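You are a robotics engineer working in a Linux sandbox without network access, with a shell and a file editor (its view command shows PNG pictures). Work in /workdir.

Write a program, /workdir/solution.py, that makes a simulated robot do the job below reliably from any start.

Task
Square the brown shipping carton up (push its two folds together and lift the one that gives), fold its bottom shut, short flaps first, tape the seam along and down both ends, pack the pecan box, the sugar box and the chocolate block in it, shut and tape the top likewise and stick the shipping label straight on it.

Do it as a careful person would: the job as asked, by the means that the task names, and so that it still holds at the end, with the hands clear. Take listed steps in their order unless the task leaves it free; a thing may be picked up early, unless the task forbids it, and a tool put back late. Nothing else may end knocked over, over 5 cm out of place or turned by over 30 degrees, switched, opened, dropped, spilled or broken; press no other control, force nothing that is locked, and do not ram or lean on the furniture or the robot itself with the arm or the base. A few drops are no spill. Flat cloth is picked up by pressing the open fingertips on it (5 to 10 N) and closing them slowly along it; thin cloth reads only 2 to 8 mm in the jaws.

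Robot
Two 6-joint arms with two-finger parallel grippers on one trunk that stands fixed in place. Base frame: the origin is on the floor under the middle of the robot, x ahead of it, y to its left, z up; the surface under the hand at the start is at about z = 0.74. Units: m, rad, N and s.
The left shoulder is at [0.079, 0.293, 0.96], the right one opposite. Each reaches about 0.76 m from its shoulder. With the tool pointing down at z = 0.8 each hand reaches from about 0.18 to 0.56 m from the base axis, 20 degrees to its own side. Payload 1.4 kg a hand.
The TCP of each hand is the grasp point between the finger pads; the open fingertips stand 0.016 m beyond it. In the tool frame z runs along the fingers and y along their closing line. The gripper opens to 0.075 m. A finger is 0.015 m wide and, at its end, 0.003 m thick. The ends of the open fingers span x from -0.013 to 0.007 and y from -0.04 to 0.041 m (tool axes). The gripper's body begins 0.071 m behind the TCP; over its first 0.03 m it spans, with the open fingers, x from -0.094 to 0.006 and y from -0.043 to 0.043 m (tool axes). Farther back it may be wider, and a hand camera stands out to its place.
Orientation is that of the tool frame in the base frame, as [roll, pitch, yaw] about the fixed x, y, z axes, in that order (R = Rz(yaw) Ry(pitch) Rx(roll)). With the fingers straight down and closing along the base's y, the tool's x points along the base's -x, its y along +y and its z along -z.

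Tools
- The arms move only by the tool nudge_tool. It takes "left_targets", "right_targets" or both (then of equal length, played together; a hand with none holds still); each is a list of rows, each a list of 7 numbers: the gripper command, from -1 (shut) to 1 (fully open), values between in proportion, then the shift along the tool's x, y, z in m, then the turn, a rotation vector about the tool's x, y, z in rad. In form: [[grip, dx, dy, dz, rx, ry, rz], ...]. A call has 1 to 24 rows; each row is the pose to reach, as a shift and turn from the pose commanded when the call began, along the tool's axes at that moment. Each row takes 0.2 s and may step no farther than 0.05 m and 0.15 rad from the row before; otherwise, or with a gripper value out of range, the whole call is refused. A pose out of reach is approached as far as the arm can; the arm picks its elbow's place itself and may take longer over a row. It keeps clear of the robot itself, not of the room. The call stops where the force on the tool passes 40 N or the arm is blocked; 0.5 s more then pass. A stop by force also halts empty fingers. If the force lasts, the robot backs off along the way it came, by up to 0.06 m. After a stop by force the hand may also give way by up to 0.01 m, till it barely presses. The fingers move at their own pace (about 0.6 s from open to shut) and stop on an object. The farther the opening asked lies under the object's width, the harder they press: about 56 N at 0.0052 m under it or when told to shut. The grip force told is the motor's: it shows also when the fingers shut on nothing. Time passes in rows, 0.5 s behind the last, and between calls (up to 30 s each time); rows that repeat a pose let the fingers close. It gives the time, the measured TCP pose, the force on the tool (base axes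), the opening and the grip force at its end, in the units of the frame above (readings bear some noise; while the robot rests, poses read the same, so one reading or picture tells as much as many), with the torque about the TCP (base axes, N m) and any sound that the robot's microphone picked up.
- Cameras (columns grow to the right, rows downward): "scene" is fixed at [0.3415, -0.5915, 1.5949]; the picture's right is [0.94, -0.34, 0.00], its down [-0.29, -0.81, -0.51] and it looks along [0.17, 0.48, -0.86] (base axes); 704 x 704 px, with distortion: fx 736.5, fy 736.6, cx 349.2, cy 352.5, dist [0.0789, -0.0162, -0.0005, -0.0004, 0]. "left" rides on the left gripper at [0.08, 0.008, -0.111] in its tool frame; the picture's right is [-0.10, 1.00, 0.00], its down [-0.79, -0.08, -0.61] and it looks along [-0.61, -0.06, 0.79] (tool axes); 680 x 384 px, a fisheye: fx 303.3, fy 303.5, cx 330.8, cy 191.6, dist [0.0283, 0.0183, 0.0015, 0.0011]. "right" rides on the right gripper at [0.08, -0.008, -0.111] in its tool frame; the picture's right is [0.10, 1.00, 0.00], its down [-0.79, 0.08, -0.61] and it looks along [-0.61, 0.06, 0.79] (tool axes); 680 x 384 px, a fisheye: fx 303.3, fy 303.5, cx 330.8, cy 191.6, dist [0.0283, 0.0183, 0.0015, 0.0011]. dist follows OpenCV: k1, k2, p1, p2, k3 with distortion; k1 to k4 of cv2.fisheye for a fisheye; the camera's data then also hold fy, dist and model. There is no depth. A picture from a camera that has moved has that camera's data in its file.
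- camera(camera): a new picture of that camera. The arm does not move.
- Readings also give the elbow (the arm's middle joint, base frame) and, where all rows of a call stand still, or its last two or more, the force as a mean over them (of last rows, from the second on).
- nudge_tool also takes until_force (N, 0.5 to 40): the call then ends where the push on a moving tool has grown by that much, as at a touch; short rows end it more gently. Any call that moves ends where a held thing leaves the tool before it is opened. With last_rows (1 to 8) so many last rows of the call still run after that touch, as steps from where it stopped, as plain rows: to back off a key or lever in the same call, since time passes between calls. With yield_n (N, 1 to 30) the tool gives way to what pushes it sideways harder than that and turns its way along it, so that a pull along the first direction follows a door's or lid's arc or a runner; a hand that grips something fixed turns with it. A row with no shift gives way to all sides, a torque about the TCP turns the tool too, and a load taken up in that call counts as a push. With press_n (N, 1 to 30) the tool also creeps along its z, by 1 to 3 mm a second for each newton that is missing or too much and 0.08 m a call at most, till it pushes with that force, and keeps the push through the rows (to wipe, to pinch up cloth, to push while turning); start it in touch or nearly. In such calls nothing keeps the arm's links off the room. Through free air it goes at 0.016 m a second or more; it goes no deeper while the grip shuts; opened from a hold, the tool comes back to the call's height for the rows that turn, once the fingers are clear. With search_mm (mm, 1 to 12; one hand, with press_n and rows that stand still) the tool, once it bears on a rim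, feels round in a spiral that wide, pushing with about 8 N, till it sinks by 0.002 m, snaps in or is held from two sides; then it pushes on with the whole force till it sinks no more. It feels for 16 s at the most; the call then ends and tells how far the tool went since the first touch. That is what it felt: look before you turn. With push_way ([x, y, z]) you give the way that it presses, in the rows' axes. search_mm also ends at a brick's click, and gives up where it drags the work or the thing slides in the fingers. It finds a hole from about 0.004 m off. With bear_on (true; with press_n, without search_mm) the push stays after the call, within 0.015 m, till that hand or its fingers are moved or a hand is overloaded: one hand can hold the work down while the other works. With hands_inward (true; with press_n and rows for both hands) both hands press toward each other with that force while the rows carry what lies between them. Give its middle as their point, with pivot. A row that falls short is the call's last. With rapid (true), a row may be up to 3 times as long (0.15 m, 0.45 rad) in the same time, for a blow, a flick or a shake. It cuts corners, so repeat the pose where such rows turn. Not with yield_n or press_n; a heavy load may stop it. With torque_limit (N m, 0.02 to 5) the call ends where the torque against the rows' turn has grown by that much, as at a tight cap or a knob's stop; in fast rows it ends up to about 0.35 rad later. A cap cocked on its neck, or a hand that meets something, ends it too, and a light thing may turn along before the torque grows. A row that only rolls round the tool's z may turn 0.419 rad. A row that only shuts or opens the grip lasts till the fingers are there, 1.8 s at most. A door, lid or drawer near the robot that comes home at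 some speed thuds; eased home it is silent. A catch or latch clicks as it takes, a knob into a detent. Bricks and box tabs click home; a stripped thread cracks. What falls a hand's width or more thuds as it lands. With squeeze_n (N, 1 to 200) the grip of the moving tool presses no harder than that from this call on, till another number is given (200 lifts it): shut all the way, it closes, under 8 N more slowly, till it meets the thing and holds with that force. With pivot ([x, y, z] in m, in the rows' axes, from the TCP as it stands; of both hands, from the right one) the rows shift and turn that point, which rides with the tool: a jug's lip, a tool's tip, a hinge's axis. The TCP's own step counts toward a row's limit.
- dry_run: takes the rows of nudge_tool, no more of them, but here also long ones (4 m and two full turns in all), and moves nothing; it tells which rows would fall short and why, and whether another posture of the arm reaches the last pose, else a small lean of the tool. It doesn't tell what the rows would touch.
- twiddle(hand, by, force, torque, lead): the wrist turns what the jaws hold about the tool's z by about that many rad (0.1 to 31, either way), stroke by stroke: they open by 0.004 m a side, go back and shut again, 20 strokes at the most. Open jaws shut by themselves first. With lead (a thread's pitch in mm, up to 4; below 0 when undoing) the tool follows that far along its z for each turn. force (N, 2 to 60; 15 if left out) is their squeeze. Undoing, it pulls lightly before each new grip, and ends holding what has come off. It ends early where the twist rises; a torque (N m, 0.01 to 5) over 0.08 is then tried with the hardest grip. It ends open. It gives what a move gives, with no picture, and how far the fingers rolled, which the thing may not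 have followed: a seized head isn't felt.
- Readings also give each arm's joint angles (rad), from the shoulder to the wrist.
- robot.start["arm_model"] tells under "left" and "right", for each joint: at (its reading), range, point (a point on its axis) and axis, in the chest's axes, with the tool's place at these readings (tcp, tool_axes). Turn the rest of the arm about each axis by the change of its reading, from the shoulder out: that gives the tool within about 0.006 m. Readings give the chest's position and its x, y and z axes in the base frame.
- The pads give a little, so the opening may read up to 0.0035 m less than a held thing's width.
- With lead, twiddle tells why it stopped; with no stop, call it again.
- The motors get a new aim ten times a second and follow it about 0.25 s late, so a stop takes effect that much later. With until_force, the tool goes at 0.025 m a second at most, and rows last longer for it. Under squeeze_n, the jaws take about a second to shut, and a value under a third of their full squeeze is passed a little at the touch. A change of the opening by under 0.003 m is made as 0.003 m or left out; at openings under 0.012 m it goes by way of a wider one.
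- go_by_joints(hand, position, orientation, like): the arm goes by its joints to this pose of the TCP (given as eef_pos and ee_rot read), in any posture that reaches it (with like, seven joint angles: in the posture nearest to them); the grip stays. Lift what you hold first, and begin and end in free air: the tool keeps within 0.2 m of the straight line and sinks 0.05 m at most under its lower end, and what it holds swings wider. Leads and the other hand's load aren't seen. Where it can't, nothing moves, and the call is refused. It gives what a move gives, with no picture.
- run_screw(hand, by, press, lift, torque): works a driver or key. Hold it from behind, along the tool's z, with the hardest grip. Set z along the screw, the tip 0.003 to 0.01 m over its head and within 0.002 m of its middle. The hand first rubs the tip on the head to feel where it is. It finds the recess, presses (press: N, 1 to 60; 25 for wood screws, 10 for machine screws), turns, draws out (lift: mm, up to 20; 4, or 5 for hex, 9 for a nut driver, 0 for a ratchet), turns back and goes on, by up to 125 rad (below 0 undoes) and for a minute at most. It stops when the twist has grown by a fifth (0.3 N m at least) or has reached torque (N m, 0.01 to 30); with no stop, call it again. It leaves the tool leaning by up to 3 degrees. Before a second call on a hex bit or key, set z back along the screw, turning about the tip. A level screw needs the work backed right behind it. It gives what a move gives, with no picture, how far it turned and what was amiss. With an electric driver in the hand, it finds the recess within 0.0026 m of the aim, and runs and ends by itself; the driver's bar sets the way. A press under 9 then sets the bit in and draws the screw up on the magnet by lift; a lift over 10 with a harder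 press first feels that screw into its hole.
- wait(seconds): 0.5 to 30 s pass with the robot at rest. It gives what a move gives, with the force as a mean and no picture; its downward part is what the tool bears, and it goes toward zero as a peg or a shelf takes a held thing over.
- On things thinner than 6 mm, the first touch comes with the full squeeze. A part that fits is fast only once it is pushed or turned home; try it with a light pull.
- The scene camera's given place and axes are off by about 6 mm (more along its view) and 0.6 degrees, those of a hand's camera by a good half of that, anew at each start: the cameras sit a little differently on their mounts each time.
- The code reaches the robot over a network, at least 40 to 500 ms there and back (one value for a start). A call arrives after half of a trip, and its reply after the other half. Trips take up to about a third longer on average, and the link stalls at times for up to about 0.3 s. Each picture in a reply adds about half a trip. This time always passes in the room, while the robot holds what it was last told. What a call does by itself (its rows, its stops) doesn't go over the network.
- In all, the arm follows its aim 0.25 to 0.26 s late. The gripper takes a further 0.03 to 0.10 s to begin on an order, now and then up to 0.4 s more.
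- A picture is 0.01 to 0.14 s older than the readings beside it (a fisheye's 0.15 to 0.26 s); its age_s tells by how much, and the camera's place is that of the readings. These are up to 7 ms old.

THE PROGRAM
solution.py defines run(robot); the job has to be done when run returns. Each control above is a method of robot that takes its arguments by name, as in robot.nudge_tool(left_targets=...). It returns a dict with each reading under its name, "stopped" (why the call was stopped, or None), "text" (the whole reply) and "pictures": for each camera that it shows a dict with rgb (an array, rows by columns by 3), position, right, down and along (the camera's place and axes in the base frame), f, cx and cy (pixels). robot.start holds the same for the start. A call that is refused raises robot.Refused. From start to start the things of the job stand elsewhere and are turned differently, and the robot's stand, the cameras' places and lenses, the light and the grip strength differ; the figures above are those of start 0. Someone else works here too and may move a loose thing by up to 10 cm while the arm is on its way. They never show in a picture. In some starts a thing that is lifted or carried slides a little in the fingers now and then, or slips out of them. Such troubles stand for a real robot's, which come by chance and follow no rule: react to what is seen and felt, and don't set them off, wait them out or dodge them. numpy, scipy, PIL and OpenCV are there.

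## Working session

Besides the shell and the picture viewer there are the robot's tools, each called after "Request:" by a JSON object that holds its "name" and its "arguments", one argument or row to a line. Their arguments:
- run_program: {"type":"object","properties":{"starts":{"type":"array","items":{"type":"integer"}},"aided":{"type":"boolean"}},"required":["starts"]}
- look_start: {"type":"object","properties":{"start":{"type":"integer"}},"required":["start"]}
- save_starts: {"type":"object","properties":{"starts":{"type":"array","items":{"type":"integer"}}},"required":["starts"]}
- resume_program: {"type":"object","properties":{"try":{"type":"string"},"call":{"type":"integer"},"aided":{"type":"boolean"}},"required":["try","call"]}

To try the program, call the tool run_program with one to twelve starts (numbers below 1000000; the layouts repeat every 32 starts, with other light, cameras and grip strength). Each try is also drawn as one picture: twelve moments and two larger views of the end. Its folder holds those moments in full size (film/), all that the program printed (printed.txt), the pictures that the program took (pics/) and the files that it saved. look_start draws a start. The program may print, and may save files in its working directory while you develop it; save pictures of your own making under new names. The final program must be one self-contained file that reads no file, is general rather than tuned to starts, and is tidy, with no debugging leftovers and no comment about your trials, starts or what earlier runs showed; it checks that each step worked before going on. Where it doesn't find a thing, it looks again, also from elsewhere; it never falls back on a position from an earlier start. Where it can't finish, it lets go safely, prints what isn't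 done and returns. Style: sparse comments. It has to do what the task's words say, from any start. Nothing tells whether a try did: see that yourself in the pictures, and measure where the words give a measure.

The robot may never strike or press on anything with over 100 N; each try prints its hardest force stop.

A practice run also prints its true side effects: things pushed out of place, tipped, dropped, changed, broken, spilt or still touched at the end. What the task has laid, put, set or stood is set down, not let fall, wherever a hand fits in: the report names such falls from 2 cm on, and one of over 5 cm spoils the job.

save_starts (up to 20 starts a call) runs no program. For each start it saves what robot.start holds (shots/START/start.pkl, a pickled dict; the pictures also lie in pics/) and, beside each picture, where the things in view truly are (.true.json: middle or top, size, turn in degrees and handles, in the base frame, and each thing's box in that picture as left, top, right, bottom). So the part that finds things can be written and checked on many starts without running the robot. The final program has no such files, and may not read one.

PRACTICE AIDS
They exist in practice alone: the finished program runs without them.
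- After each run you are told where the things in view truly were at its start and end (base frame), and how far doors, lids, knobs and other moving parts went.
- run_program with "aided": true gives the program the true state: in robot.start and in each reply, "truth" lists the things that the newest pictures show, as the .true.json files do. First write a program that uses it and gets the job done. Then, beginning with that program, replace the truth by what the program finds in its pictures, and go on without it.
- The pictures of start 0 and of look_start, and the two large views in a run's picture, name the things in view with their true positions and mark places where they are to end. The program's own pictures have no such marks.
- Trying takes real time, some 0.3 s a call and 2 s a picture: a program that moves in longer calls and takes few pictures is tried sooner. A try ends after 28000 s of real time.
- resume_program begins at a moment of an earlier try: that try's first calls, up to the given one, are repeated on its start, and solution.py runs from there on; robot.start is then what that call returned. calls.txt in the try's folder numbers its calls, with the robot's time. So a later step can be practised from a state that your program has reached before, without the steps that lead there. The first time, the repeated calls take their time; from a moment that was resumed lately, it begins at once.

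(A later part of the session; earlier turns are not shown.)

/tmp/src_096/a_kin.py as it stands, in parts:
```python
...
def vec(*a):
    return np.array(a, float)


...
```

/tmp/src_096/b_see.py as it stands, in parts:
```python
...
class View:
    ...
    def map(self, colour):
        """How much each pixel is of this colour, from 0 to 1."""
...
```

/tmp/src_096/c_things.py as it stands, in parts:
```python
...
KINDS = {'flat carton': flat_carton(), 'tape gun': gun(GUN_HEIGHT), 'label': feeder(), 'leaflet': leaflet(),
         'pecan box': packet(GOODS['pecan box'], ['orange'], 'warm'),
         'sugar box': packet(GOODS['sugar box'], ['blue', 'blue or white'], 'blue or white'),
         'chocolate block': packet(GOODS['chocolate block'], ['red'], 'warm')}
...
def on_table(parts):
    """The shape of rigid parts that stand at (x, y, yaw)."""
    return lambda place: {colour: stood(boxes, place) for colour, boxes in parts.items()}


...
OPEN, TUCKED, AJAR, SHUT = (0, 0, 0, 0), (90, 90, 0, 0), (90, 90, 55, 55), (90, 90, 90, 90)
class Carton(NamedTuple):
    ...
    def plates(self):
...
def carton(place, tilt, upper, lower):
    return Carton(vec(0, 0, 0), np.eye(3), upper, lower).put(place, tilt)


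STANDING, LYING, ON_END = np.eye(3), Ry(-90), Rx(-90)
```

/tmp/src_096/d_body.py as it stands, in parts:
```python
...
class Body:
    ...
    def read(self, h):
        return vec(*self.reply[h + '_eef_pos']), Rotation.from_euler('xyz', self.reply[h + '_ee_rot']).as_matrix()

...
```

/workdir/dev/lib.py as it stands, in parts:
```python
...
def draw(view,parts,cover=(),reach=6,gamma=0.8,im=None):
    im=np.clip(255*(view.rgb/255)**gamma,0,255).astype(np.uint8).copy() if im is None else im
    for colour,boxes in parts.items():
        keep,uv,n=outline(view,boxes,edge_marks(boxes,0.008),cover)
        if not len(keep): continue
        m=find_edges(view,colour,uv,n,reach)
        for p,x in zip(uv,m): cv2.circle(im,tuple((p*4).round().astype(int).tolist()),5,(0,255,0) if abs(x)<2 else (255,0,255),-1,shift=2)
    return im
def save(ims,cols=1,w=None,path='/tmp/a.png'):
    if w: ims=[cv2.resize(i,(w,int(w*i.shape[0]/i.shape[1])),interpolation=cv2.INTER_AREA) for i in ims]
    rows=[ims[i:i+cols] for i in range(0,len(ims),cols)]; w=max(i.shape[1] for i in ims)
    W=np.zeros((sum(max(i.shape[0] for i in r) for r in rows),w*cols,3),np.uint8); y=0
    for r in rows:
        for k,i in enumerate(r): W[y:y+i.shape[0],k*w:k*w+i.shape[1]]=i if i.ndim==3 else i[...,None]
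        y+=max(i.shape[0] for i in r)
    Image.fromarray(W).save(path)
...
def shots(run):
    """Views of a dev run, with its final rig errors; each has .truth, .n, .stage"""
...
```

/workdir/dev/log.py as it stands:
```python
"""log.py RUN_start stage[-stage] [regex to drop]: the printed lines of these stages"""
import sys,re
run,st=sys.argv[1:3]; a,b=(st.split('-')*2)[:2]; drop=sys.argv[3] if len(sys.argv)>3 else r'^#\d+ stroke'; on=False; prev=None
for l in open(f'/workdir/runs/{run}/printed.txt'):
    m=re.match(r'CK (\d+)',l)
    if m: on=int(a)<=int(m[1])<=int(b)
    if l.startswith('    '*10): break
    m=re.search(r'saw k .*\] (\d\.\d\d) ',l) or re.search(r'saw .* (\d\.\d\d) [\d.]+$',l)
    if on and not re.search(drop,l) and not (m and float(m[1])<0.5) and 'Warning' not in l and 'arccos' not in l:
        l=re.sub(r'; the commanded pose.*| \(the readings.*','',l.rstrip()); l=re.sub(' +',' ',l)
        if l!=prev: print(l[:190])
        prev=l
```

```bash
cd /workdir; cat src/b_see.py | sed -n 1,276p
```

```text
# ---------------------------------------------------------------- cameras

JOINT_DOUBT = rad(vec(1, 1, 1, 2.5, 2.5, 2.5))
SAG_DOUBT = rad(vec(0.01, 0.06, 0.08, 1, 0.7, 0.5))
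MOUNT_DOUBT = vec(0.003, 0.003, 0.003, 0.007, 0.007, 0.007)
SCENE_DOUBT = vec(0.008, 0.008, 0.01, 0.012, 0.012, 0.012)
SHOT_DOUBT = vec(0.001, 0.001, 0.001, 0.004, 0.004, 0.004)
TABLE_POINTS = lattice([box([0.48, 0, TABLE], [0.32, 1, 0])], 0.018)


class Rig:
    """What the readings are off by: each arm's joint zeros, sag and camera mount, and the scene camera's place."""
    PART = {'left': slice(0, 18), 'right': slice(18, 36), 'scene': slice(36, 42)}
    DOUBT = np.r_[np.tile(np.r_[JOINT_DOUBT, SAG_DOUBT, MOUNT_DOUBT], 2), SCENE_DOUBT]

    def __init__(self):
        self.error = np.zeros(len(self.DOUBT))
        self.grey = {name: vec(100, 100, 100) for name in self.PART}

    def offsets(self, h, q):
        error = self.error[self.PART[h]]
        return error[:6] + error[6:12] * own_weight(h, q)

    def joints(self, h, read):
        """The true joint angles at a pose as the robot reads it."""
        q = ik(h, *read)[0]
        return q + self.offsets(h, q)

    def reading(self, h, pose):
        """What the robot reads at a true pose."""
        q = ik(h, *pose)[0]
        return fk(h, q - self.offsets(h, q - self.offsets(h, q)))


class View:
    """One picture, with the robot's posture when it was taken."""

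    def __init__(self, name, picture, read, hands, rig):
        self.name, self.read, self.hands, self.rig = name, read, hands, rig
        u, _, v = np.linalg.svd(np.column_stack([picture['right'], picture['down'], picture['along']]))
        self.told = vec(*picture['position']), u @ v
        self.f, self.c = vec(picture['f'], picture.get('fy', picture['f'])), vec(picture['cx'], picture['cy'])
        self.k, self.fisheye = vec(*picture.get('dist', [0] * 5)), picture.get('model') == 'fisheye'
        self.rgb = cv2.GaussianBlur(np.asarray(picture['rgb'])[..., :3].astype(np.float32), (0, 0), 0.8)
        self.size = vec(self.rgb.shape[1], self.rgb.shape[0])
        self.maps = {}
        self.place()
        self.grey = rig.grey[name] = self.table_grey()

    def place(self, slip=np.zeros(6)):
        """Sets the camera's pose, and how it shifts and turns with each of the rig's errors."""
        error, (p, R), self.chain = self.rig.error[Rig.PART[self.name]], self.told, np.eye(6)
        self.q = {h: self.rig.joints(h, self.read[h]) for h in SIDE}
        if self.name in SIDE:
            (p0, R0), (p1, R1) = self.read[self.name], fk(self.name, self.q[self.name])
            p, R = p1 + R1 @ R0.T @ (p - p0), R1 @ R0.T @ R
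            P, A = axes(self.name, self.q[self.name])
            turns = np.vstack([np.cross(A, p - P).T, A.T])
            self.chain = np.hstack([turns, turns * own_weight(self.name, self.q[self.name]), np.kron(np.eye(2), R1)])
        twist = self.chain[:, -6:] @ error[-6:] + slip
        self.p, self.R = p + twist[:3], rotv(twist[3:]) @ R

    def project(self, P):
        q, k = (P - self.p) @ self.R, self.k
        if self.fisheye:
            r = np.maximum(np.hypot(q[..., 0], q[..., 1]), 1e-9)
            t = np.minimum(np.arctan2(r, q[..., 2]), 1.5)
            return q[..., :2] * (t * np.polyval([*k[3::-1], 1], t * t) / r)[..., None] * self.f + self.c
        x, y = np.moveaxis(np.clip(q[..., :2] / np.maximum(q[..., 2:], 1e-3), -1.2, 1.2), -1, 0)
        r2 = x * x + y * y
        g = 1 + r2 * (k[0] + r2 * (k[1] + r2 * k[4]))
        return np.stack([x * g + 2 * k[2] * x * y + k[3] * (r2 + 2 * x * x),
                         y * g + k[2] * (r2 + 2 * y * y) + 2 * k[3] * x * y], -1) * self.f + self.c

    def inside(self, uv, rim=3):
        within = ((uv > rim) & (uv < self.size - 1 - rim)).all(-1)
        return within & (norm(uv - self.c, axis=-1) < 1.1 * self.f[0] - rim)

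    def robot(self):
        B = np.vstack([arm_balls(h, self.q[h], self.hands[h]) for h in SIDE])
        return B[norm(B[:, :3] - self.p, axis=1) > B[:, 3] + 0.04]

    def hidden(self, P, boxes=(), margin=0.006):
        """Which points the robot or one of the boxes hides."""
        B = self.robot()
        to, far = B[:, :3] - self.p, norm(P - self.p, axis=-1)
        along = np.clip((P - self.p) / far[:, None] @ to.T, 0, far[:, None])
        miss = (to * to).sum(1) - 2 * along * ((P - self.p) / far[:, None] @ to.T) + along * along
        grown = [(c, R, half + margin) for c, R, half in [*boxes, *TRUNK]]
        return (miss < (B[:, 3] + margin) ** 2).any(1) | (struck(self.p, P, grown) < 1)

    def table_grey(self):
        """The colour that the bare table has in this picture, else the one that it had before."""
        uv = self.project(TABLE_POINTS)
        u, v = uv[self.inside(uv) & ~self.hidden(TABLE_POINTS)].astype(int).T
        rgb, grey = self.rgb[v, u] + 1, self.rig.grey[self.name]
        for within in (0.16, 0.08, 0.05):
            plain = rgb[norm(rgb / rgb.mean(1, keepdims=True) - grey / grey.mean(), axis=1) < within]
            if len(plain) < 80:
                break
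            grey = np.median(plain / plain.mean(1, keepdims=True), 0) * np.median(plain.mean(1))
        return grey

    def map(self, colour):
        """How much each pixel is of this colour, from 0 to 1."""
        if colour not in self.maps:
            rgb = self.rgb / self.grey.astype(np.float32) + 0.03
            total = rgb.sum(-1)
            r, g, b = np.moveaxis(rgb / total[..., None], -1, 0)
            self.maps[colour] = COLOURS[colour](r - b, r - g, total / 3).astype(np.float32)
        return self.maps[colour]

    def sample(self, colour, uv):
        flat = uv.reshape(-1, 2).astype(np.float32)
        pad = np.vstack([flat, np.zeros((-len(flat) % 1024, 2), np.float32)]).reshape(-1, 1024, 2)
        return cv2.remap(self.map(colour), pad, None, cv2.INTER_LINEAR).ravel()[:len(flat)].reshape(uv.shape[:-1])


def ramp(x, low, high):
    return np.clip((x - low) / (high - low), 0, 1)


COLOURS = {
    'warm': lambda warm, red, light: ramp(warm, 0.01, 0.15),
    'tint': lambda warm, red, light: ramp(warm, 0, 1),
    'plain': lambda warm, red, light: ramp(-warm, -0.13, -0.03),
    'card': lambda warm, red, light: ramp(warm, 0.05, 0.14) * ramp(warm - 1.5 * red, -0.01, 0.03),
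    'orange': lambda warm, red, light: ramp(warm, 0.23, 0.3) * ramp(warm - red, 0.06, 0.12),
    'red': lambda warm, red, light: ramp(red - 0.55 * warm, 0.01, 0.07),
    'blue': lambda warm, red, light: ramp(-warm, 0.05, 0.14) * ramp(light, 0.3, 0.6),
    'blue or white': lambda warm, red, light: np.maximum(ramp(-warm, 0.02, 0.14), ramp(light, 1.2, 1.7)),
    'white': lambda warm, red, light: ramp(light, 1.1, 1.7),
    'slate': lambda warm, red, light: ramp(-warm, 0.005, 0.045) * ramp(-light, -1.1, -0.85),
}


def struck(eye, P, boxes):
    """Where the rays from the eye through the points first meet a box, as a share of the way to the point."""
    first = np.full(len(P), np.inf)
    for c, R, half in boxes:
        o, d = (eye - c) @ R, (P - eye) @ R + 1e-12
        a, b = (-half - o) / d, (half - o) / d
        enter, leave = np.minimum(a, b).max(1), np.maximum(a, b).min(1)
        first = np.where((enter < leave) & (enter > 0), np.minimum(first, enter), first)
    return first


# ---------------------------------------------------------------- fitting shapes to pictures

def edge_marks(boxes, step):
    """Places along the boxes' edges: (box, point in its half sizes, axis of the edge)."""
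    marks = []
    for i, (_, _, half) in enumerate(boxes):
        for axis, signs in itertools.product(range(3), itertools.product((-1, 1), repeat=2)):
            n = int(round(2 * half[axis] / step))
            marks += [(i, np.insert(vec(*signs), axis, (2 * j + 1) / n - 1), axis) for j in range(n)]
    return [np.array(column) for column in zip(*marks)]


def marked(boxes, marks):
    c, R, half = (np.array(column)[marks[0]] for column in zip(*boxes))
    return c + np.einsum('nij,nj->ni', R, half * marks[1]), R[np.arange(len(R)), :, marks[2]]


def outline(view, boxes, marks, cover):
    """The marks that lie on the visible outline, with their pixels and outward normals."""
    P, along = marked(boxes, marks)
    keep = np.flatnonzero(view.inside(view.project(P), 6))
    P, side = P[keep], np.cross(along[keep], P[keep] - view.p) / view.f[0]
    hit = np.array([np.isfinite(struck(view.p, P + t * side, boxes)) for t in (-4, -1.5, -0.3, 0.3, 1.5, 4)])
    sign = (hit[1] & ~hit[3:].any(0)) * 1 - (hit[4] & ~hit[:3].any(0))
    good = (sign != 0) & (norm(side, axis=1) * view.f[0] > 0.2 * norm(P - view.p, axis=1))
    good[good] = ~view.hidden(P[good], cover)
    keep, P, side = keep[good], P[good], side[good] * sign[good, None]
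    uv = view.project(P)
    normal = (view.project(P + 1e-4 * along[keep]) - uv) @ [[0, 1], [-1, 0]]
    normal *= np.sign((normal * (view.project(P + side) - uv)).sum(1, keepdims=True)) / norm(normal, axis=1, keepdims=True)
    return keep, uv, normal


def find_edges(view, colour, uv, normal, reach):
    """How far out along each normal the colour ends; NaN where it doesn't."""
    t = np.arange(-reach - 4, reach + 5)
    line = uv[:, None] + t[:, None] * normal[:, None]
    profile = np.where(view.inside(line, 1), view.sample(colour, line), np.nan)
    drop = np.lib.stride_tricks.sliding_window_view(profile, 7, axis=1) @ vec(0.2, 0.4, 0.4, 0, -0.4, -0.4, -0.2)
    drop, t, rows = np.nan_to_num(drop), t[3:-3], np.arange(len(uv))
    i = 1 + np.argmax((drop * (1 - 0.5 * (t / (reach + 1)) ** 2))[:, 1:-1], axis=1)
    a, b, c = drop[rows, i - 1], drop[rows, i], drop[rows, i + 1]
    return np.where(b > 0.25, t[i] + np.clip((a - c) / (2 * np.minimum(a - 2 * b + c, -1e-6)), -1, 1), np.nan)


def fit(views, shape, guess, doubt, cover=(), reach=(14, 8, 4, 3), step=0.012, rig=None):
    """Moves shape(values), a dict of boxes by colour, onto its outline in the views; with rig, corrects that too.

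    Returns the values, the share of the outline that was found where it should be, and the length looked at.
    """
    n, values, slips = len(guess), np.array(guess, float), np.zeros((len(views), 6))
    marks = {colour: edge_marks(boxes, step) for colour, boxes in shape(values).items()}
    prior = 1 / np.r_[doubt, Rig.DOUBT if rig else [], np.tile(SHOT_DOUBT, len(views))] ** 2
    for far in reach:
        parts, rows, misses = shape(values), [], []
        tried = [shape(values + 1e-3 * d) for d in np.diag(doubt)]
        for colour, boxes in parts.items():
            P = marked(boxes, marks[colour])[0]
            dP = np.stack([(marked(t[colour], marks[colour])[0] - P) / (1e-3 * d) for t, d in zip(tried, doubt)], -1)
            for i, view in enumerate(views):
                keep, uv, normal = outline(view, boxes, marks[colour], cover)
                if not len(keep):
                    continue
                G = np.column_stack([((view.project(P[keep] + 1e-5 * e) - uv) * normal).sum(1) / 1e-5 for e in np.eye(3)])
                twist = -np.hstack([G, np.cross(P[keep] - view.p, G)])
                J = np.zeros((len(keep), len(prior)))
                J[:, :n] = np.einsum('ni,nij->nj', G, dP[keep])
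                J[:, len(prior) - 6 * (len(views) - i):][:, :6] = twist
                if rig:
                    J[:, n:][:, Rig.PART[view.name]] = twist @ view.chain
                rows.append(J)
                misses.append(find_edges(view, colour, uv, normal, far))
        if not rows:
            return values, 0.0, 0.0
        J, miss = np.vstack(rows), np.concatenate(misses)
        found = np.isfinite(miss)
        J, miss, move = J[found], miss[found], np.zeros(len(prior))
        now = np.r_[values - guess, rig.error if rig else [], slips.ravel()]
        for scale in np.geomspace(far, max(1, far / 5), 4):
            w = 1 / (4 + far) / (1 + ((miss - J @ move) / scale) ** 2) ** 2
            move = np.linalg.solve(J.T * w @ J + np.diag(prior), J.T * w @ miss - prior * now)
        values = values + move[:n]
        slips += move[-slips.size:].reshape(slips.shape)
        if rig:
            rig.error += move[n:-slips.size]
        for view, slip in zip(views, slips):
            view.place(slip)
    fit.slips = slips  # DEV
    for view in views:
        view.place()
    return values, (np.abs(miss - J @ move) < 2).sum() / len(found), step * len(found)


def search(views, parts, centre, spread, tries=1500):
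    """The (x, y, yaw) about centre at which the parts, a dict of boxes by colour, best lie on their colours."""
    rng = np.random.default_rng(0)
    clouds = {}
    for colour, boxes in parts.items():
        P = lattice([(c, R, half * 0.92) for c, R, half in boxes], max(half.max() for _, _, half in boxes) / 5)
        clouds[colour] = P[rng.permutation(len(P))[:160]]
    clear = []
    for view in views:
        mask = np.ones(view.rgb.shape[:2], np.uint8)
        B = view.robot()
        B = B[(B[:, :3] - view.p) @ view.R[:, 2] > 0.02]
        for (u, v), r in zip(view.project(B[:, :3]), view.f[0] * (B[:, 3] + 0.004) / norm(B[:, :3] - view.p, axis=1)):
            cv2.circle(mask, (int(u), int(v)), int(r), 0, -1)
        clear.append(mask)

    def score(poses):
        c, s, total = cos(poses[:, 2:]), sin(poses[:, 2:]), 0
        for colour, P in clouds.items():
            W = np.stack([poses[:, :1] + c * P[:, 0] - s * P[:, 1], poses[:, 1:2] + s * P[:, 0] + c * P[:, 1], 0 * c + P[:, 2]], -1)
            for view, mask in zip(views, clear):
                uv = view.project(W)
                u, v = np.moveaxis(np.clip(uv, 0, view.size - 1).astype(int), -1, 0)
                total = total + (view.inside(uv) * mask[v, u] * (view.map(colour)[v, u] - 0.35)).mean(1)
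        return total / len(clouds)

    poses = vec(*centre) + rng.uniform(-1, 1, (tries, 3)) * spread
    shake = np.minimum(spread, vec(0.02, 0.02, 25))
    for _ in range(7):
        scores = score(poses)
        best = poses[np.argsort(-scores)[:20]]
        poses = np.vstack([best, np.repeat(best, 12, 0) + rng.normal(size=(240, 3)) * shake])
        poses, shake = np.clip(poses, np.subtract(centre, spread), np.add(centre, spread)), shake * 0.65
    return best[0]
```

```bash
cd /workdir; python3 dev/log.py 096_start14 1-3 | cut -c1-170; echo; python3 dev/log.py 096_start19 9 | cut -c1-170; echo; python3 dev/log.py 096_start13 3 | cut -c1-170
```

```text
CK 1 call 39 time 60 real 147
#44 saw flat ca (359 25 19) e(-1 -2 0) 0.91 3.0
#44 flat [ 0.359 0.025 19.452] -> [0.4 0.06 0. ] 0.008
#51 saw flat ca (357 27 19) e(-3 1 0) 0.88 2.5
#59 saw flat ca (398 68 -4) e(-2 0 0) 0.96 2.9
#59 flat [ 0.398 0.068 -3.85 ] -> [0.4 0.06 0. ] 0.008
#59 at folds [ 0.364 0.084 -3.85 ] 0.004
#65 saw k (397 69 -4) sk-87 [ 0 -1 0 1] 0.86 2.5 | c(401 68 747) y-4 th2
#70 push (7, 17) spare -90 lag [3, 5] l(349 233 742) F[ 0 -1 0] f[0 1 0] r(369 -49 798) F[0 0 1] f[ 0 -1 0]
a fingertip has slid off its fold
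#70 handling:1030 square:1273 part_walls:1237 push_folds:1228
#82 saw k (398 44 7) sk-88 [-1 -2 2 1] 0.97 3.9 | c(400 46 747) y6 th2
square the carton up: the carton is not square
#82 work:2060 square:1285
#94 saw flat ca (398 45 6) e(-2 -2 0) 0.98 3.0
#94 flat [0.398 0.045 6.438] -> [0.4 0.06 0. ] 0.008
#100 saw flat ca (396 48 6) e(-4 1 0) 0.86 2.5
#108 saw flat ca (403 61 -6) e(-3 -1 0) 0.99 3.0
#108 flat [ 0.403 0.061 -5.545] -> [0.4 0.06 0. ] 0.008
#108 at folds [ 0.37 0.078 -5.545] -0.008
#114 saw k (402 63 -5) sk-87 [ 0 -1 -1 1] 0.85 2.4 | c(406 62 747) y-5 th2
#119 push (7, 17) spare -91 lag [3, 4] l(358 226 741) F[ 0 -1 0] f[0 0 0] r(371 -55 800) F[ 0 1 -1] f[-1 0 0]
a fingertip has slid off its fold
#119 handling:1030 square:1273 part_walls:1237 push_folds:1228
#131 saw k (404 35 4) sk-88 [-1 -2 2 1] 0.99 3.3 | c(407 38 747) y3 th2
square the carton up: the carton is not square
#131 work:2060 square:1285
#143 saw flat ca (404 36 4) e(-3 -2 0) 0.96 2.7
#143 flat [0.404 0.036 3.695] -> [0.4 0.08 0. ] 0.005
#149 saw flat ca (403 39 3) e(-5 1 0) 0.91 2.2
#157 saw flat ca (403 83 -2) e(-2 1 0) 0.95 2.6
#157 flat [ 0.403 0.083 -2.146] -> [0.4 0.08 0. ] 0.005
#157 at folds [ 0.369 0.098 -2.146] 0.007
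#163 saw k (402 84 -2) sk-87 [ 0 -1 0 1] 0.86 2.4 | c(405 83 747) y-2 th2
STOP l(376 296 739) f[0 0 0] r(358 -127 741) f[1 0 0] : 1, the hardest at 40 N stopped in row 3 (right hand): the force on the tool passed its limit at 40 N
stopped in row 3 (right hand): the force on the tool passed its limit at 40 N
#167 handling:1030 square:1273 part_walls:1236 both:1170 move:2127 move:773
#179 saw k (402 82 -2) sk-88 [-1 -3 0 1] 0.97 3.3 | c(405 83 747) y-2 th2
square the carton up: the carton is not square
#179 work:2060 square:1285
#191 saw flat ca (403 82 -2) e(-3 0 0) 0.97 2.3
#191 flat [ 0.403 0.082 -2.241] -> [0.4 0.06 0. ] 0.008
#197 saw flat ca (401 84 -2) e(-4 2 0) 0.88 1.9
#205 saw flat ca (401 64 1) e(-2 2 0) 0.94 2.5
#205 flat [0.401 0.064 1.069] -> [0.4 0.06 0. ] 0.008
#205 at folds [0.366 0.077 1.069] 0.01
#211 saw k (401 63 1) sk-87 [-1 -1 0 0] 0.86 2.7 | c(404 62 747) y1 th2
#216 push (7, 17) spare 2 lag [48, 60] l(362 272 738) F[ 1 -13 -8] f[-3 16 12] r(371 -109 759) F[ 0 12 1] f[ 0 -14 0]
#217 push (33, 18) spare -6 lag [50, 35] l(362 272 738) F[ 1 -14 -9] f[-1 14 11] r(378 -70 844) F[ 0 12 -6] f[ 0 -14 8]
#220 seated l(362 276 738) F[ 1 -1 -9] f[-2 1 8] r(372 -102 767) F[0 1 0] f[-1 -3 0]
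#221 push (45, 14) spare -13 lag [35, 53] l(362 273 738) F[ 1 -10 -9] f[-2 11 9] r(373 -41 863) F[ 1 11 -10] f[ -4 -12 10]
#222 push (75, 10) spare -75 lag [12, 8] l(371 148 765) F[ 0 -3 2] f[0 1 0] r(368 -50 878) F[0 1 0] f[-1 -1 1]
#223 push (95, 8.5) spare -55 lag [14, 9] l(373 98 761) F[ 0 -3 2] f[-1 2 -2] r(369 -68 881) F[ 0 1 -1] f[ 1 -1 0]
#227 over 110 l(346 231 815) F[0 1 1] f[0 0 0] r(358 0 821) F[ 0 0 -3] f[ 0 -1 2]
#233 saw k (414 36 -5) sk-4 [1 2 0 2] 0.90 3.7 | c(416 37 823) y-5 th85
CK 2 call 233 time 386 real 708
#238 saw k (415 34 -5) sk-4 [1 3 1 3] 0.84 2.7 | c(416 37 823) y-5 th85
#242 lugged l(283 201 1005) F[-1 1 3] f[0 0 1] r(479 15 984) F[ 1 1 -2] f[-1 0 3]
#250 saw k (399 0 8) sk-11 [1 1 0 0] 0.91 3.2 | c(403 3 876) y8 th77
CK 3 call 250 time 413 real 763
#256 saw k (402 5 8) sk-13 [2 2 2 1] 0.92 2.1 | c(403 3 876) y8 th77
#258 poked l(366 99 926) F[ 1 -9 -11] f[ 0 10 13] r(405 -73 954) F[ 2 8 -16] f[ 1 -6 14]
#264 saw k (405 -13 23) sk-10 [49 30 2 -7] 0.80 3.1 | c(406 -7 876) y22 th75 bb-8 lb8 rb27
#269 saw k (407 -20 25) sk-14 [49 29 0 -7] 0.80 2.5 | c(406 -18 876) y24 th75 bb-8 lb8 rb27
#274 tucked 165 121 l(391 77 918) F[ 2 2 -13] f[-1 0 14] r(439 -91 895) F[ 0 -1 -2] f[-1 0 2]
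#280 saw k (433 -67 33) sk-1 [90 90 1 -6] 0.93 2.8 | c(432 -66 876) y32 th87 bb-8 lb9 rb69

CK 9 call 429 time 819 real 1527
#431 off left 8
#437 saw k (400 -29 12) sk2 [0 7 0 1] 0.82 1.8 | c(414 -24 797) y12 th87 bb90 lb90
#439 poked l(356 68 842) F[ 3 -9 -14] f[-2 10 15] r(391 -103 846) F[ 0 2 -5] f[ 0 -1 4]
#445 saw k (403 -50 11) sk3 [50 50 1 2] 0.83 2.3 | c(419 -44 797) y12 th87 lb90 lt55 rt5
#446 off left 14
#451 saw k (405 -48 11) sk3 [51 50 0 5] 0.72 1.9 | c(419 -44 797) y12 th87 lb90 lt55 rb90 rt5
#456 tucked 115 125 l(394 48 840) F[ 2 -4 -14] f[-3 4 17] r(419 -132 817) F[-1 -1 -1] f[0 1 2]
#462 saw k (415 -85 8) sk2 [90 90 1 0] 0.88 2.5 | c(430 -79 797) y9 th87 lt90 rt12

CK 3 call 104 time 218 real 391
#110 saw k (414 -37 11) sk-4 [ 1 1 3 -1] 0.81 2.2 | c(416 -40 876) y10 th85 bb-3
#112 poked l(380 19 931) F[ 0 -2 -7] f[0 1 4] r(404 -101 928) F[ 0 1 -5] f[1 0 4]
#118 saw k (415 -41 11) sk-1 [50 40 1 -2] 0.71 3.2 | c(417 -42 876) y10 th87 bb-6 lb50 rb51
#118 saw k (415 -41 11) sk-1 [ -5 -10 3 3] 0.72 3.2 | c(417 -42 876) y10 th87 bb-6 lb50 rb51
fold the bottom's short flaps: a short flap has not stayed down
#118 work:2060 fold_short:1370
#130 saw k (416 -40 11) sk-1 [ -5 -10 2 2] 0.65 2.6 | c(417 -42 876) y10 th87 bb-6 lb50 rb51
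#130 saw k (415 -40 11) sk-2 [ -5 -10 2 2] 0.66 2.6 | c(417 -42 876) y10 th87 bb-6 lb50 rb51
#132 poked l(377 15 923) F[ 1 0 -4] f[0 2 3] r(404 -102 925) F[ 0 0 -4] f[0 0 3]
#138 saw k (415 -41 11) sk-1 [50 38 0 -3] 0.73 3.1 | c(418 -42 876) y10 th87 bb-6 lb57 rb54
#138 saw k (415 -41 11) sk-1 [ -5 -11 3 3] 0.68 3.2 | c(418 -42 876) y10 th87 bb-6 lb57 rb54
#143 saw k (419 -39 11) sk-2 [50 37 -1 -3] 0.70 2.5 | c(418 -42 876) y10 th87 bb-6 lb57 rb54
#148 tucked 129 141 l(400 44 890) F[-1 3 -1] f[ 0 -2 1] r(439 -123 895) F[ 0 -3 -3] f[0 3 4]
#154 saw k (417 -40 11) sk-1 [90 90 0 -3] 0.71 3.2 | c(418 -42 876) y10 th87 bb-6 lb92 rb89
#154 saw k (416 -40 11) sk-1 [50 35 0 -5] 0.73 3.2 | c(418 -42 876) y10 th87 bb-6 lb92 rb89
fold the bottom's short flaps: a short flap has not stayed down
#154 work:2060 fold_short:1370
#166 saw k (418 -40 11) sk-2 [50 34 -1 -5] 0.72 2.5 | c(418 -42 876) y10 th87 bb-6 lb92 rb89
#171 tucked 114 128 l(397 41 892) F[-1 2 0] f[ 1 -2 1] r(435 -122 893) F[ 0 -2 -2] f[0 2 1]
#177 saw k (416 -40 11) sk-1 [90 90 0 -2] 0.62 3.2 | c(418 -42 876) y10 th87 bb-6 lb94 rb89
#177 saw k (421 -40 15) sk-2 [50 35 1 -6] 0.58 3.6 | c(418 -42 876) y10 th87 bb-6 lb94 rb89
```

```bash
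cd /workdir; cat dev/pic.py; sed -n 20,51p dev/lib.py; ls runs/096_start13/pics | wc -l; python3 dev/log.py 096_start13 5-6 | cut -c1-150 | head -60;  python3 dev/log.py 096_start17 8 | cut -c1-150 | head -20; grep -n "saw chocola" runs/096_start17/printed.txt | head -20
```

```text
"""pic.py run cols width call[l|r|s][@x0,y0,x1,y1] ... : montage of the pictures at or just before these calls"""
exec(open('/workdir/dev/lib.py').read())
S,_=shots(sys.argv[1]); ims=[]
if len(sys.argv)==2: print(' '.join('%d%s'%(s.n,s.name[0]) for s in S))
for a in sys.argv[4:]:
    a,*crop=a.split('@'); s=min((s for s in S if s.name[0]==a[-1]),key=lambda s:abs(s.n-int(a[:-1]))); im=np.array(Image.open(s.f).convert('RGB'))
    if crop: x0,y0,x1,y1=map(int,crop[0].split(',')); im=im[y0:y1,x0:x1].copy()
    w=int(sys.argv[3]); im=cv2.resize(im,(w,w*im.shape[0]//im.shape[1]),interpolation=cv2.INTER_CUBIC if w>im.shape[1] else cv2.INTER_AREA)
    cv2.putText(im,'%d%s'%(s.n,s.name[0]),(3,14),0,0.5,(255,255,0)); ims.append(im)
if ims: save(ims,int(sys.argv[2]))
    if w: ims=[cv2.resize(i,(w,int(w*i.shape[0]/i.shape[1])),interpolation=cv2.INTER_AREA) for i in ims]
    rows=[ims[i:i+cols] for i in range(0,len(ims),cols)]; w=max(i.shape[1] for i in ims)
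    W=np.zeros((sum(max(i.shape[0] for i in r) for r in rows),w*cols,3),np.uint8); y=0
    for r in rows:
        for k,i in enumerate(r): W[y:y+i.shape[0],k*w:k*w+i.shape[1]]=i if i.ndim==3 else i[...,None]
        y+=max(i.shape[0] for i in r)
    Image.fromarray(W).save(path)
def layout(s):
    T={}
    for c in ('scene','left','right'):
        for t in json.load(open(f'/workdir/shots/{s}/pics/000_{c}.true.json'))['things']: T[t['name'].replace('brown shipping carton','c')]=t
    return T
def places(T):
    out={}
    for n,t in T.items():
        if n in GOODS: out[n]=vec(*t['centre'][:2],t['yaw'])
        if n=='red tape gun': out['tape gun']=vec(*t['centre'][:2],t['yaw'])
        if n=='shipping label': out['label']=vec(*t['centre'][:2],wrap(t['yaw']+90))
        if n=='c back wall': out['flat carton']=flat_true(T)
    return out
def shots(run):
    """Views of a dev run, with its final rig errors; each has .truth, .n, .stage"""
    d=sorted(glob.glob(f'/workdir/runs/{run}*'))[0]; S,err=pickle.load(open(d+'/shots.pkl','rb')); rig=Rig(); rig.error=err.copy(); out=[]
    files=[f for f in sorted(glob.glob(d+'/pics/*.png')) if not f.split('/')[-1].startswith('000')]
    files=sorted(files,key=lambda f:int(f.split("/")[-1].split("_")[0]))[-len(S):]; assert all(m["name"] in f for m,f in zip(S,files))
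    class Lazy:
        def __init__(s,m,f): s.m,s.f=m,f; s.__dict__.update(n=m['n'],name=m['name'],stage=m['stage'],truth=m['truth'])
        def __call__(s):
            m=s.m; rig.grey[m['name']]=m['grey']; R=m['told'][1]
            pic=dict(rgb=np.array(Image.open(s.f).convert('RGB')),position=m['told'][0],right=R[:,0],down=R[:,1],along=R[:,2],f=m['f'][0],fy=m['f'][1],cx=m['c'][0],cy=m['c'][1],dist=m['k'],model='fisheye' if m['fisheye'] else '')
            v=View(m['name'],pic,m['read'],m['hands'],rig); v.truth,v.n,v.stage=m['truth'],m['n'],m['stage']; return v
    return [Lazy(m,f) for m,f in zip(S,files)],rig
444
CK 5 call 313 time 628 real 1103
#321 rolled l(499 70 901) F[-2 -6 1] f[1 6 0] r(456 -92 903) F[2 5 1] f[-2 -6 -1]
#327 saw k (458 -4 79) sk1 [1 0 2 1] 0.59 2.8 | c(461 -10 854) y77 th87 tilt2 bb90 fb90 lb92
#333 saw k (459 -3 78) sk1 [1 0 2 2] 0.50 2.4 | c(461 -10 854) y77 th87 tilt2 bb90 fb90 lb92 rb90
#337 lugged l(330 195 1040) F[0 0 0] f[ 1 0 -1] r(434 -147 895) F[ 1 1 -1] f[-1 1 0]
#350 saw k (406 -35 9) sk2 [0 2 1 0] 0.54 3.2 | c(406 -40 797) y8 th87 bb90 lb90 rb90
turn the carton over: the carton is not as expected
#355 work:2060 turn_over:1436 roll_upright:1429 __exit__:148 handling:1038 see_carton:1012
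CK 6 call 362 time 724 real 1268
#365 saw pecan b (473 208 96) e(-4 7 1) 0.97 0.6
#365 fetch pecan box 0.003 [ 0.473 0.208 96.343]
#368 saw pecan b (474 207 95) e(-3 6 0) 0.55 0.2
#371 saw pecan b (473 208 96) e(-4 7 1) 0.95 0.6
#371 fetch pecan box 0.004 [ 0.473 0.208 95.768]
#373 saw pecan b (474 207 95) e(-3 6 0) 0.53 0.3
#376 saw pecan b (473 207 96) e(-4 6 1) 0.97 0.6
#376 fetch pecan box 0.004 [ 0.473 0.207 95.68 ]
#378 saw pecan b (475 207 95) e(-2 6 0) 0.53 0.2
#381 saw pecan b (473 208 96) e(-4 7 1) 0.95 0.6
#381 fetch pecan box 0.004 [ 0.473 0.208 95.753]
#383 saw pecan b (475 207 95) e(-2 6 0) 0.55 0.2
#386 saw pecan b (473 208 96) e(-4 7 1) 0.99 0.6
#386 fetch pecan box 0.004 [ 0.473 0.208 95.972]
#388 saw pecan b (474 206 95) e(-3 5 0) 0.55 0.2
#391 saw pecan b (473 208 96) e(-4 7 1) 0.96 0.6
#391 fetch pecan box 0.004 [ 0.473 0.208 95.921]
#393 saw pecan b (474 207 95) e(-3 6 0) 0.55 0.2
#396 saw pecan b (473 207 96) e(-4 6 1) 0.93 0.6
#396 fetch pecan box 0.003 [ 0.473 0.207 95.901]
#398 saw pecan b (475 207 95) e(-2 6 0) 0.53 0.2
#401 saw pecan b (473 207 96) e(-4 6 1) 0.96 0.6
#401 fetch pecan box 0.004 [ 0.473 0.207 95.803]
#403 saw pecan b (474 207 95) e(-3 6 0) 0.55 0.2
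#406 saw pecan b (473 207 96) e(-4 6 1) 0.97 0.6
#406 fetch pecan box 0.003 [ 0.473 0.207 96.062]
#408 saw pecan b (474 207 95) e(-3 6 0) 0.55 0.2
pack the pecan box: the pecan box cannot be picked up
#408 work:2060 pack:1904
#418 saw pecan b (473 208 96) e(-4 7 1) 0.96 0.6
#418 fetch pecan box 0.004 [ 0.473 0.208 95.926]
#421 saw pecan b (475 206 95) e(-2 5 0) 0.55 0.2
#424 saw pecan b (473 207 96) e(-4 6 1) 0.99 0.6
#424 fetch pecan box 0.004 [ 0.473 0.207 95.656]
#426 saw pecan b (474 207 95) e(-3 6 0) 0.53 0.2
#429 saw pecan b (473 208 96) e(-4 7 1) 0.96 0.6
#429 fetch pecan box 0.004 [ 0.473 0.208 95.81 ]
#431 saw pecan b (474 207 95) e(-3 6 0) 0.55 0.2
#434 saw pecan b (473 207 96) e(-4 6 1) 0.95 0.6
#434 fetch pecan box 0.003 [ 0.473 0.207 95.977]
#436 saw pecan b (475 207 95) e(-2 6 0) 0.55 0.2
#439 saw pecan b (473 207 96) e(-4 6 1) 0.95 0.6
#439 fetch pecan box 0.004 [ 0.473 0.207 95.793]
#441 saw pecan b (474 207 95) e(-3 6 0) 0.55 0.2
#444 saw pecan b (473 207 96) e(-4 6 1) 0.96 0.6
#444 fetch pecan box 0.004 [ 0.473 0.207 95.862]
#446 saw pecan b (474 207 95) e(-3 6 0) 0.55 0.2
#449 saw pecan b (473 207 96) e(-4 6 1) 0.96 0.6
#449 fetch pecan box 0.004 [ 0.473 0.207 95.527]
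#451 saw pecan b (474 207 95) e(-3 6 0) 0.53 0.2
#454 saw pecan b (473 207 96) e(-4 6 1) 0.96 0.6
CK 8 call 388 time 632 real 1277
#391 saw chocola (347 229 33) e(-7 2 0) 0.69 0.4
#391 fetch chocolate block 0.018 [ 0.347 0.229 212.736]
#394 saw chocola (349 228 212) e(-5 1 -1) 0.50 0.3
#397 saw chocola (347 230 213) e(-7 3 0) 0.74 0.5
#397 fetch chocolate block 0.018 [ 0.347 0.23 212.847]
#399 saw chocola (348 229 212) e(-6 2 -1) 0.50 0.3
#402 saw chocola (347 230 213) e(-7 3 0) 0.72 0.5
#402 fetch chocolate block 0.018 [ 0.347 0.23 212.83 ]
#407 saw chocola (347 230 213) e(-7 3 0) 0.72 0.5
#407 fetch chocolate block 0.017 [ 0.347 0.23 212.818]
#409 saw chocola (350 229 212) e(-4 2 -1) 0.50 0.3
#412 saw chocola (347 230 213) e(-7 3 0) 0.74 0.5
#412 fetch chocolate block 0.018 [ 0.347 0.23 212.792]
#417 saw chocola (347 230 213) e(-7 3 0) 0.74 0.5
#417 fetch chocolate block 0.017 [ 0.347 0.23 212.792]
#422 saw chocola (347 230 213) e(-7 3 0) 0.74 0.5
#422 fetch chocolate block 0.017 [ 0.347 0.23 212.751]
#427 saw chocola (347 230 213) e(-7 3 0) 0.74 0.5
#427 fetch chocolate block 0.017 [ 0.347 0.23 212.815]
7:#39 saw chocola (357 218 32) e(3 -9 -1) 0.92 2.9
156:#391 saw chocola (347 229 33) e(-7 2 0) 0.69 0.4
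158:#394 saw chocola (349 228 212) e(-5 1 -1) 0.50 0.3
159:#397 saw chocola (347 230 213) e(-7 3 0) 0.74 0.5
161:#399 saw chocola (348 229 212) e(-6 2 -1) 0.50 0.3
162:#402 saw chocola (347 230 213) e(-7 3 0) 0.72 0.5
164:#404 saw chocola (349 229 212) e(-5 2 -1) 0.47 0.3
165:#407 saw chocola (347 230 213) e(-7 3 0) 0.72 0.5
167:#409 saw chocola (350 229 212) e(-4 2 -1) 0.50 0.3
168:#412 saw chocola (347 230 213) e(-7 3 0) 0.74 0.5
170:#414 saw chocola (349 228 212) e(-5 1 -1) 0.47 0.3
171:#417 saw chocola (347 230 213) e(-7 3 0) 0.74 0.5
173:#419 saw chocola (349 228 212) e(-5 1 -1) 0.47 0.3
174:#422 saw chocola (347 230 213) e(-7 3 0) 0.74 0.5
176:#424 saw chocola (347 229 213) e(-7 2 0) 0.40 0.3
177:#427 saw chocola (347 230 213) e(-7 3 0) 0.74 0.5
179:#429 saw chocola (349 229 212) e(-5 2 -1) 0.47 0.3
180:#432 saw chocola (347 230 213) e(-7 3 0) 0.74 0.5
182:#434 saw chocola (350 229 212) e(-4 2 -1) 0.47 0.3
185:#444 saw chocola (347 230 213) e(-7 3 0) 0.74 0.5
```

```bash
cd /workdir; cat > dev/v1.py <<'E'
exec(open('/workdir/dev/lib.py').read())
ims=[]
S,rig=shots('096_start13')
def get(S,n,c): return min((s for s in S if s.name[0]==c),key=lambda s:abs(s.n-n))()
v=get(S,368,'l'); ims+=[draw(v,on_table(KINDS['pecan box'].edges)(vec(0.474,0.207,95))),(v.map('warm')*255).astype(np.uint8)]
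for c in 'lr':
    v=get(S,118,c); k=carton(vec(0.415,-0.041,11),STANDING,(50,50,1,-2),OPEN); ims+=[draw(v,{'warm':k.plates()}),(v.map('warm')*255).astype(np.uint8)]
S,rig=shots('096_start17')
v=get(S,394,'l'); ims+=[draw(v,on_table(KINDS['chocolate block'].edges)(vec(0.349,0.228,212))),(v.map('warm')*255).astype(np.uint8)]
save(ims,2,600)
E
python3 dev/v1.py
```

```text
(no output)
```

View /tmp/a.png

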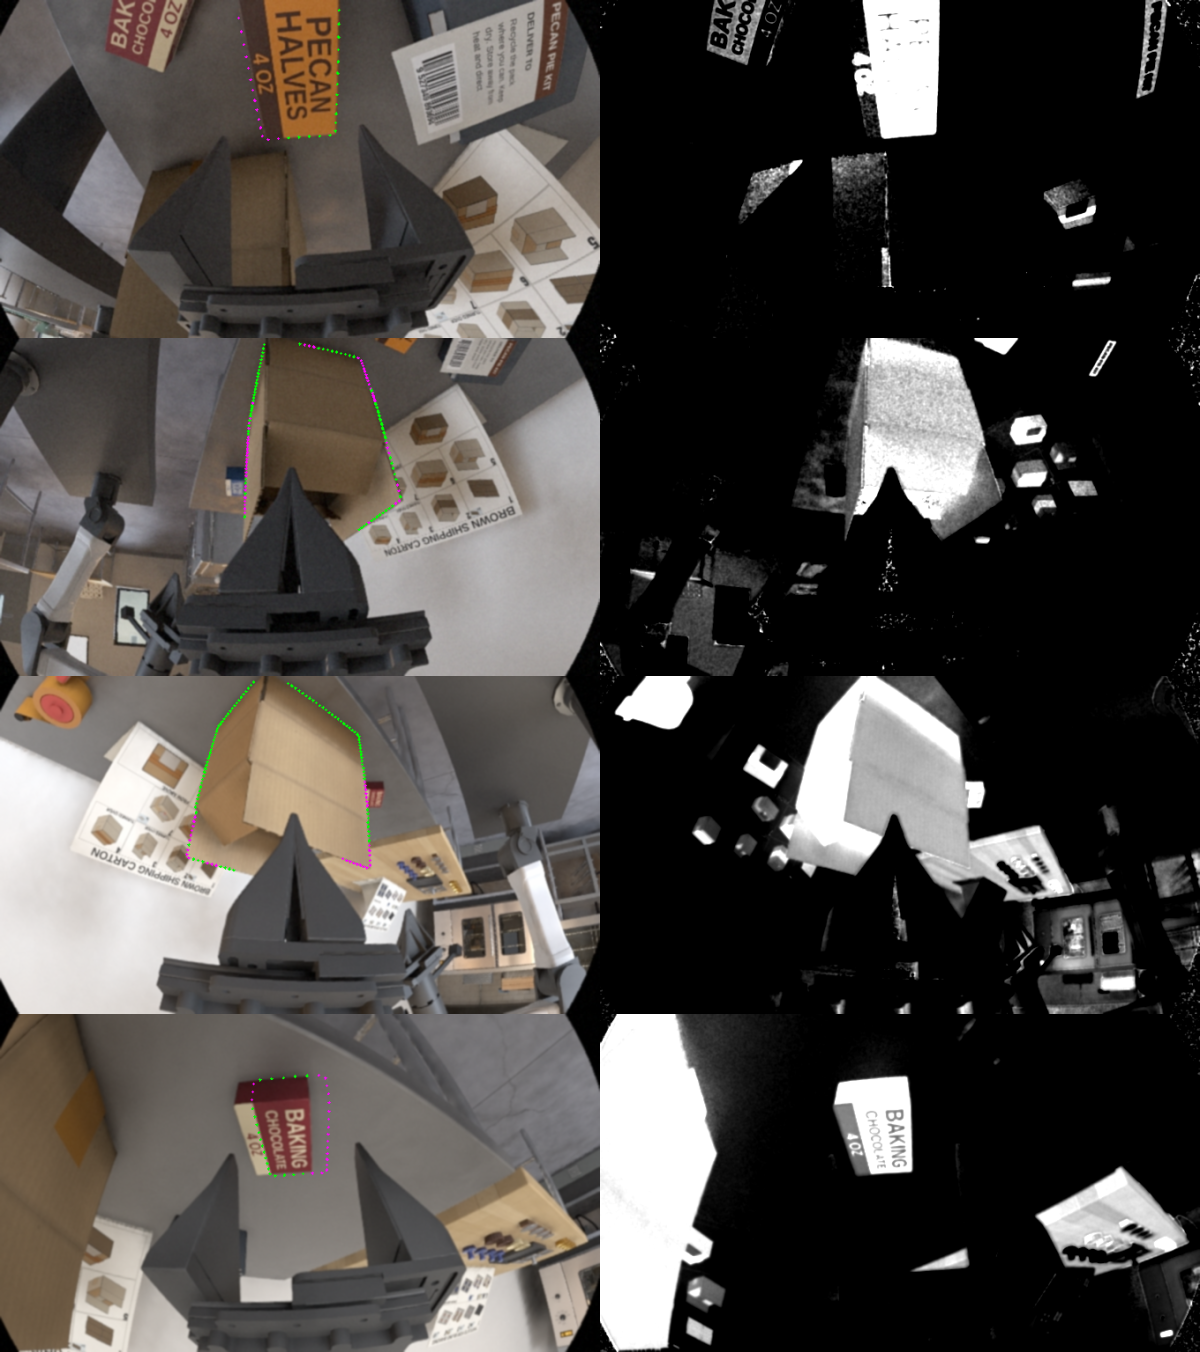

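```bash
cd /workdir; cat > dev/v2.py <<'E'
exec(open('/workdir/dev/lib.py').read())
for r in (8,10,13,14,17,19,15):
    S,rig=shots('096_start%d'%r)
    for c in ('scene','left','right'):
        G=np.array([s.m['grey'] for s in S if s.name==c]); w=(G[:,0]-G[:,2])/G.sum(1)
        print(r,c[0],'light %d..%d'%(G.mean(1).min(),G.mean(1).max()),(w[np.linspace(0,len(w)-1,26).astype(int)]*1e3).round().astype(int))
E
python3 dev/v2.py
```

```text
8 s light 79..91 [ 0  0  0 -1  2  2  1  2  2  2  4  5  6  4  2  3  4  3  3  2  3  3  3  3  3  3]
8 l light 68..116 [13 10  7 32 13 -3 35 12 -4  2  8  8 -1 12 15 15 14 16 32 17 18 26 35 25 33 22]
8 r light 64..91 [ 1  0  6 -2 -4  5 19 18 17 18 12 11 10  5  1  1  0  1  0  0  0  3  3  3  3 11]
10 s light 87..98 [22 25 22 23 28 28 30 29 24 27 26 23 23 20 24 26 26 23 27 26 25 20 26 25 20 26]
10 l light 86..142 [ 48  -7   0  46 -13   2   5  17   8  16  24   3  -7 -14 -14   1  -4  -4 -12   1   5  32  31   4   4   4]
10 r light 75..109 [22 28 22 21 21 33 34 33 29 27 28 34 39 18 19 40 35 23 31 23 24 39 24 28 25 38]
13 s light 62..74 [46 49 52 56 55 57 57 48 51 51 50 59 53 50 51 53 51 51 50 53 52 52 51 52 50 52]
13 l light 40..111 [ 55  44  38  43  60  62 146 209 225 184 184 184 181 184 183 183 184 183 185 184 184 187 186 187 180 181]
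13 r light 83..169 [ 35  43  27  24  23  26  32  38  33  36  43  43  35  35  35  34  44  42  38  68  68  43  31  42 140 133]
14 s light 70..90 [12 14 14 13 13 13 14 13 13 13 13 13 16 17 14 14 14 16 19 21 18 28 17 22 18 22]
14 l light 71..104 [ 7  7 10  4 10  1  0  7  5  6  2 -2  3  5 14 16 13 11 16 21 21 25 21 24 21 24]
14 r light 55..82 [21 20 21 16 18 14 15 23 23 22 14 15 24 23 43 43 16 24 26 28 26 26 26 27 25 27]
17 s light 100..111 [-6 -6 -2 -1 -1  0 -1 -3 -8 -2  0 -3 -2 -1 -1 -1 -1 -1 -1 -1 -1 -1 -1 -1 -1 -1]
17 l light 69..113 [46 47 46 46 35 55 56 54 48 51 37 34 36 36 34 35 36 34 36 36 33 36 36 34 36 34]
17 r light 75..106 [31 29 26 29 25 27 38 28 41 31 37 32 32 27 30 35 31 28 37 38 41 40 32 38 24 40]
19 s light 95..110 [21 21 17 20 26 26 26 27 22 23 27 24 24 24 26 24 24 24 22 27 30 29 30 28 30 29]
19 l light 70..150 [18 12 19 13 18 22 13 28 35 42 53 26  9  7 22 10 12  8 21 22 44 44 68 51 56 46]
19 r light 54..96 [10  7 13  6  4 17 13 18 19 21 17  8 21 23 25 23  7 26 24  8 21 16 19 17 17 16]
15 s light 85..103 [33 32 33 40 33 34 34 34 34 35 34 35 34 33 33 33 33 33 34 32 31 33 33 33 30 31]
15 l light 67..108 [35 26 30 36 30 23 54 43 46 48 45 35 40 32 34 24 36 25 19 19 23 38 42 48 46 24]
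15 r light 59..86 [24 23 22 21 27 38 28 31 31 26 21 31 30 32 24 25 33 31 32 29 21 27 26 26 22 34]
```

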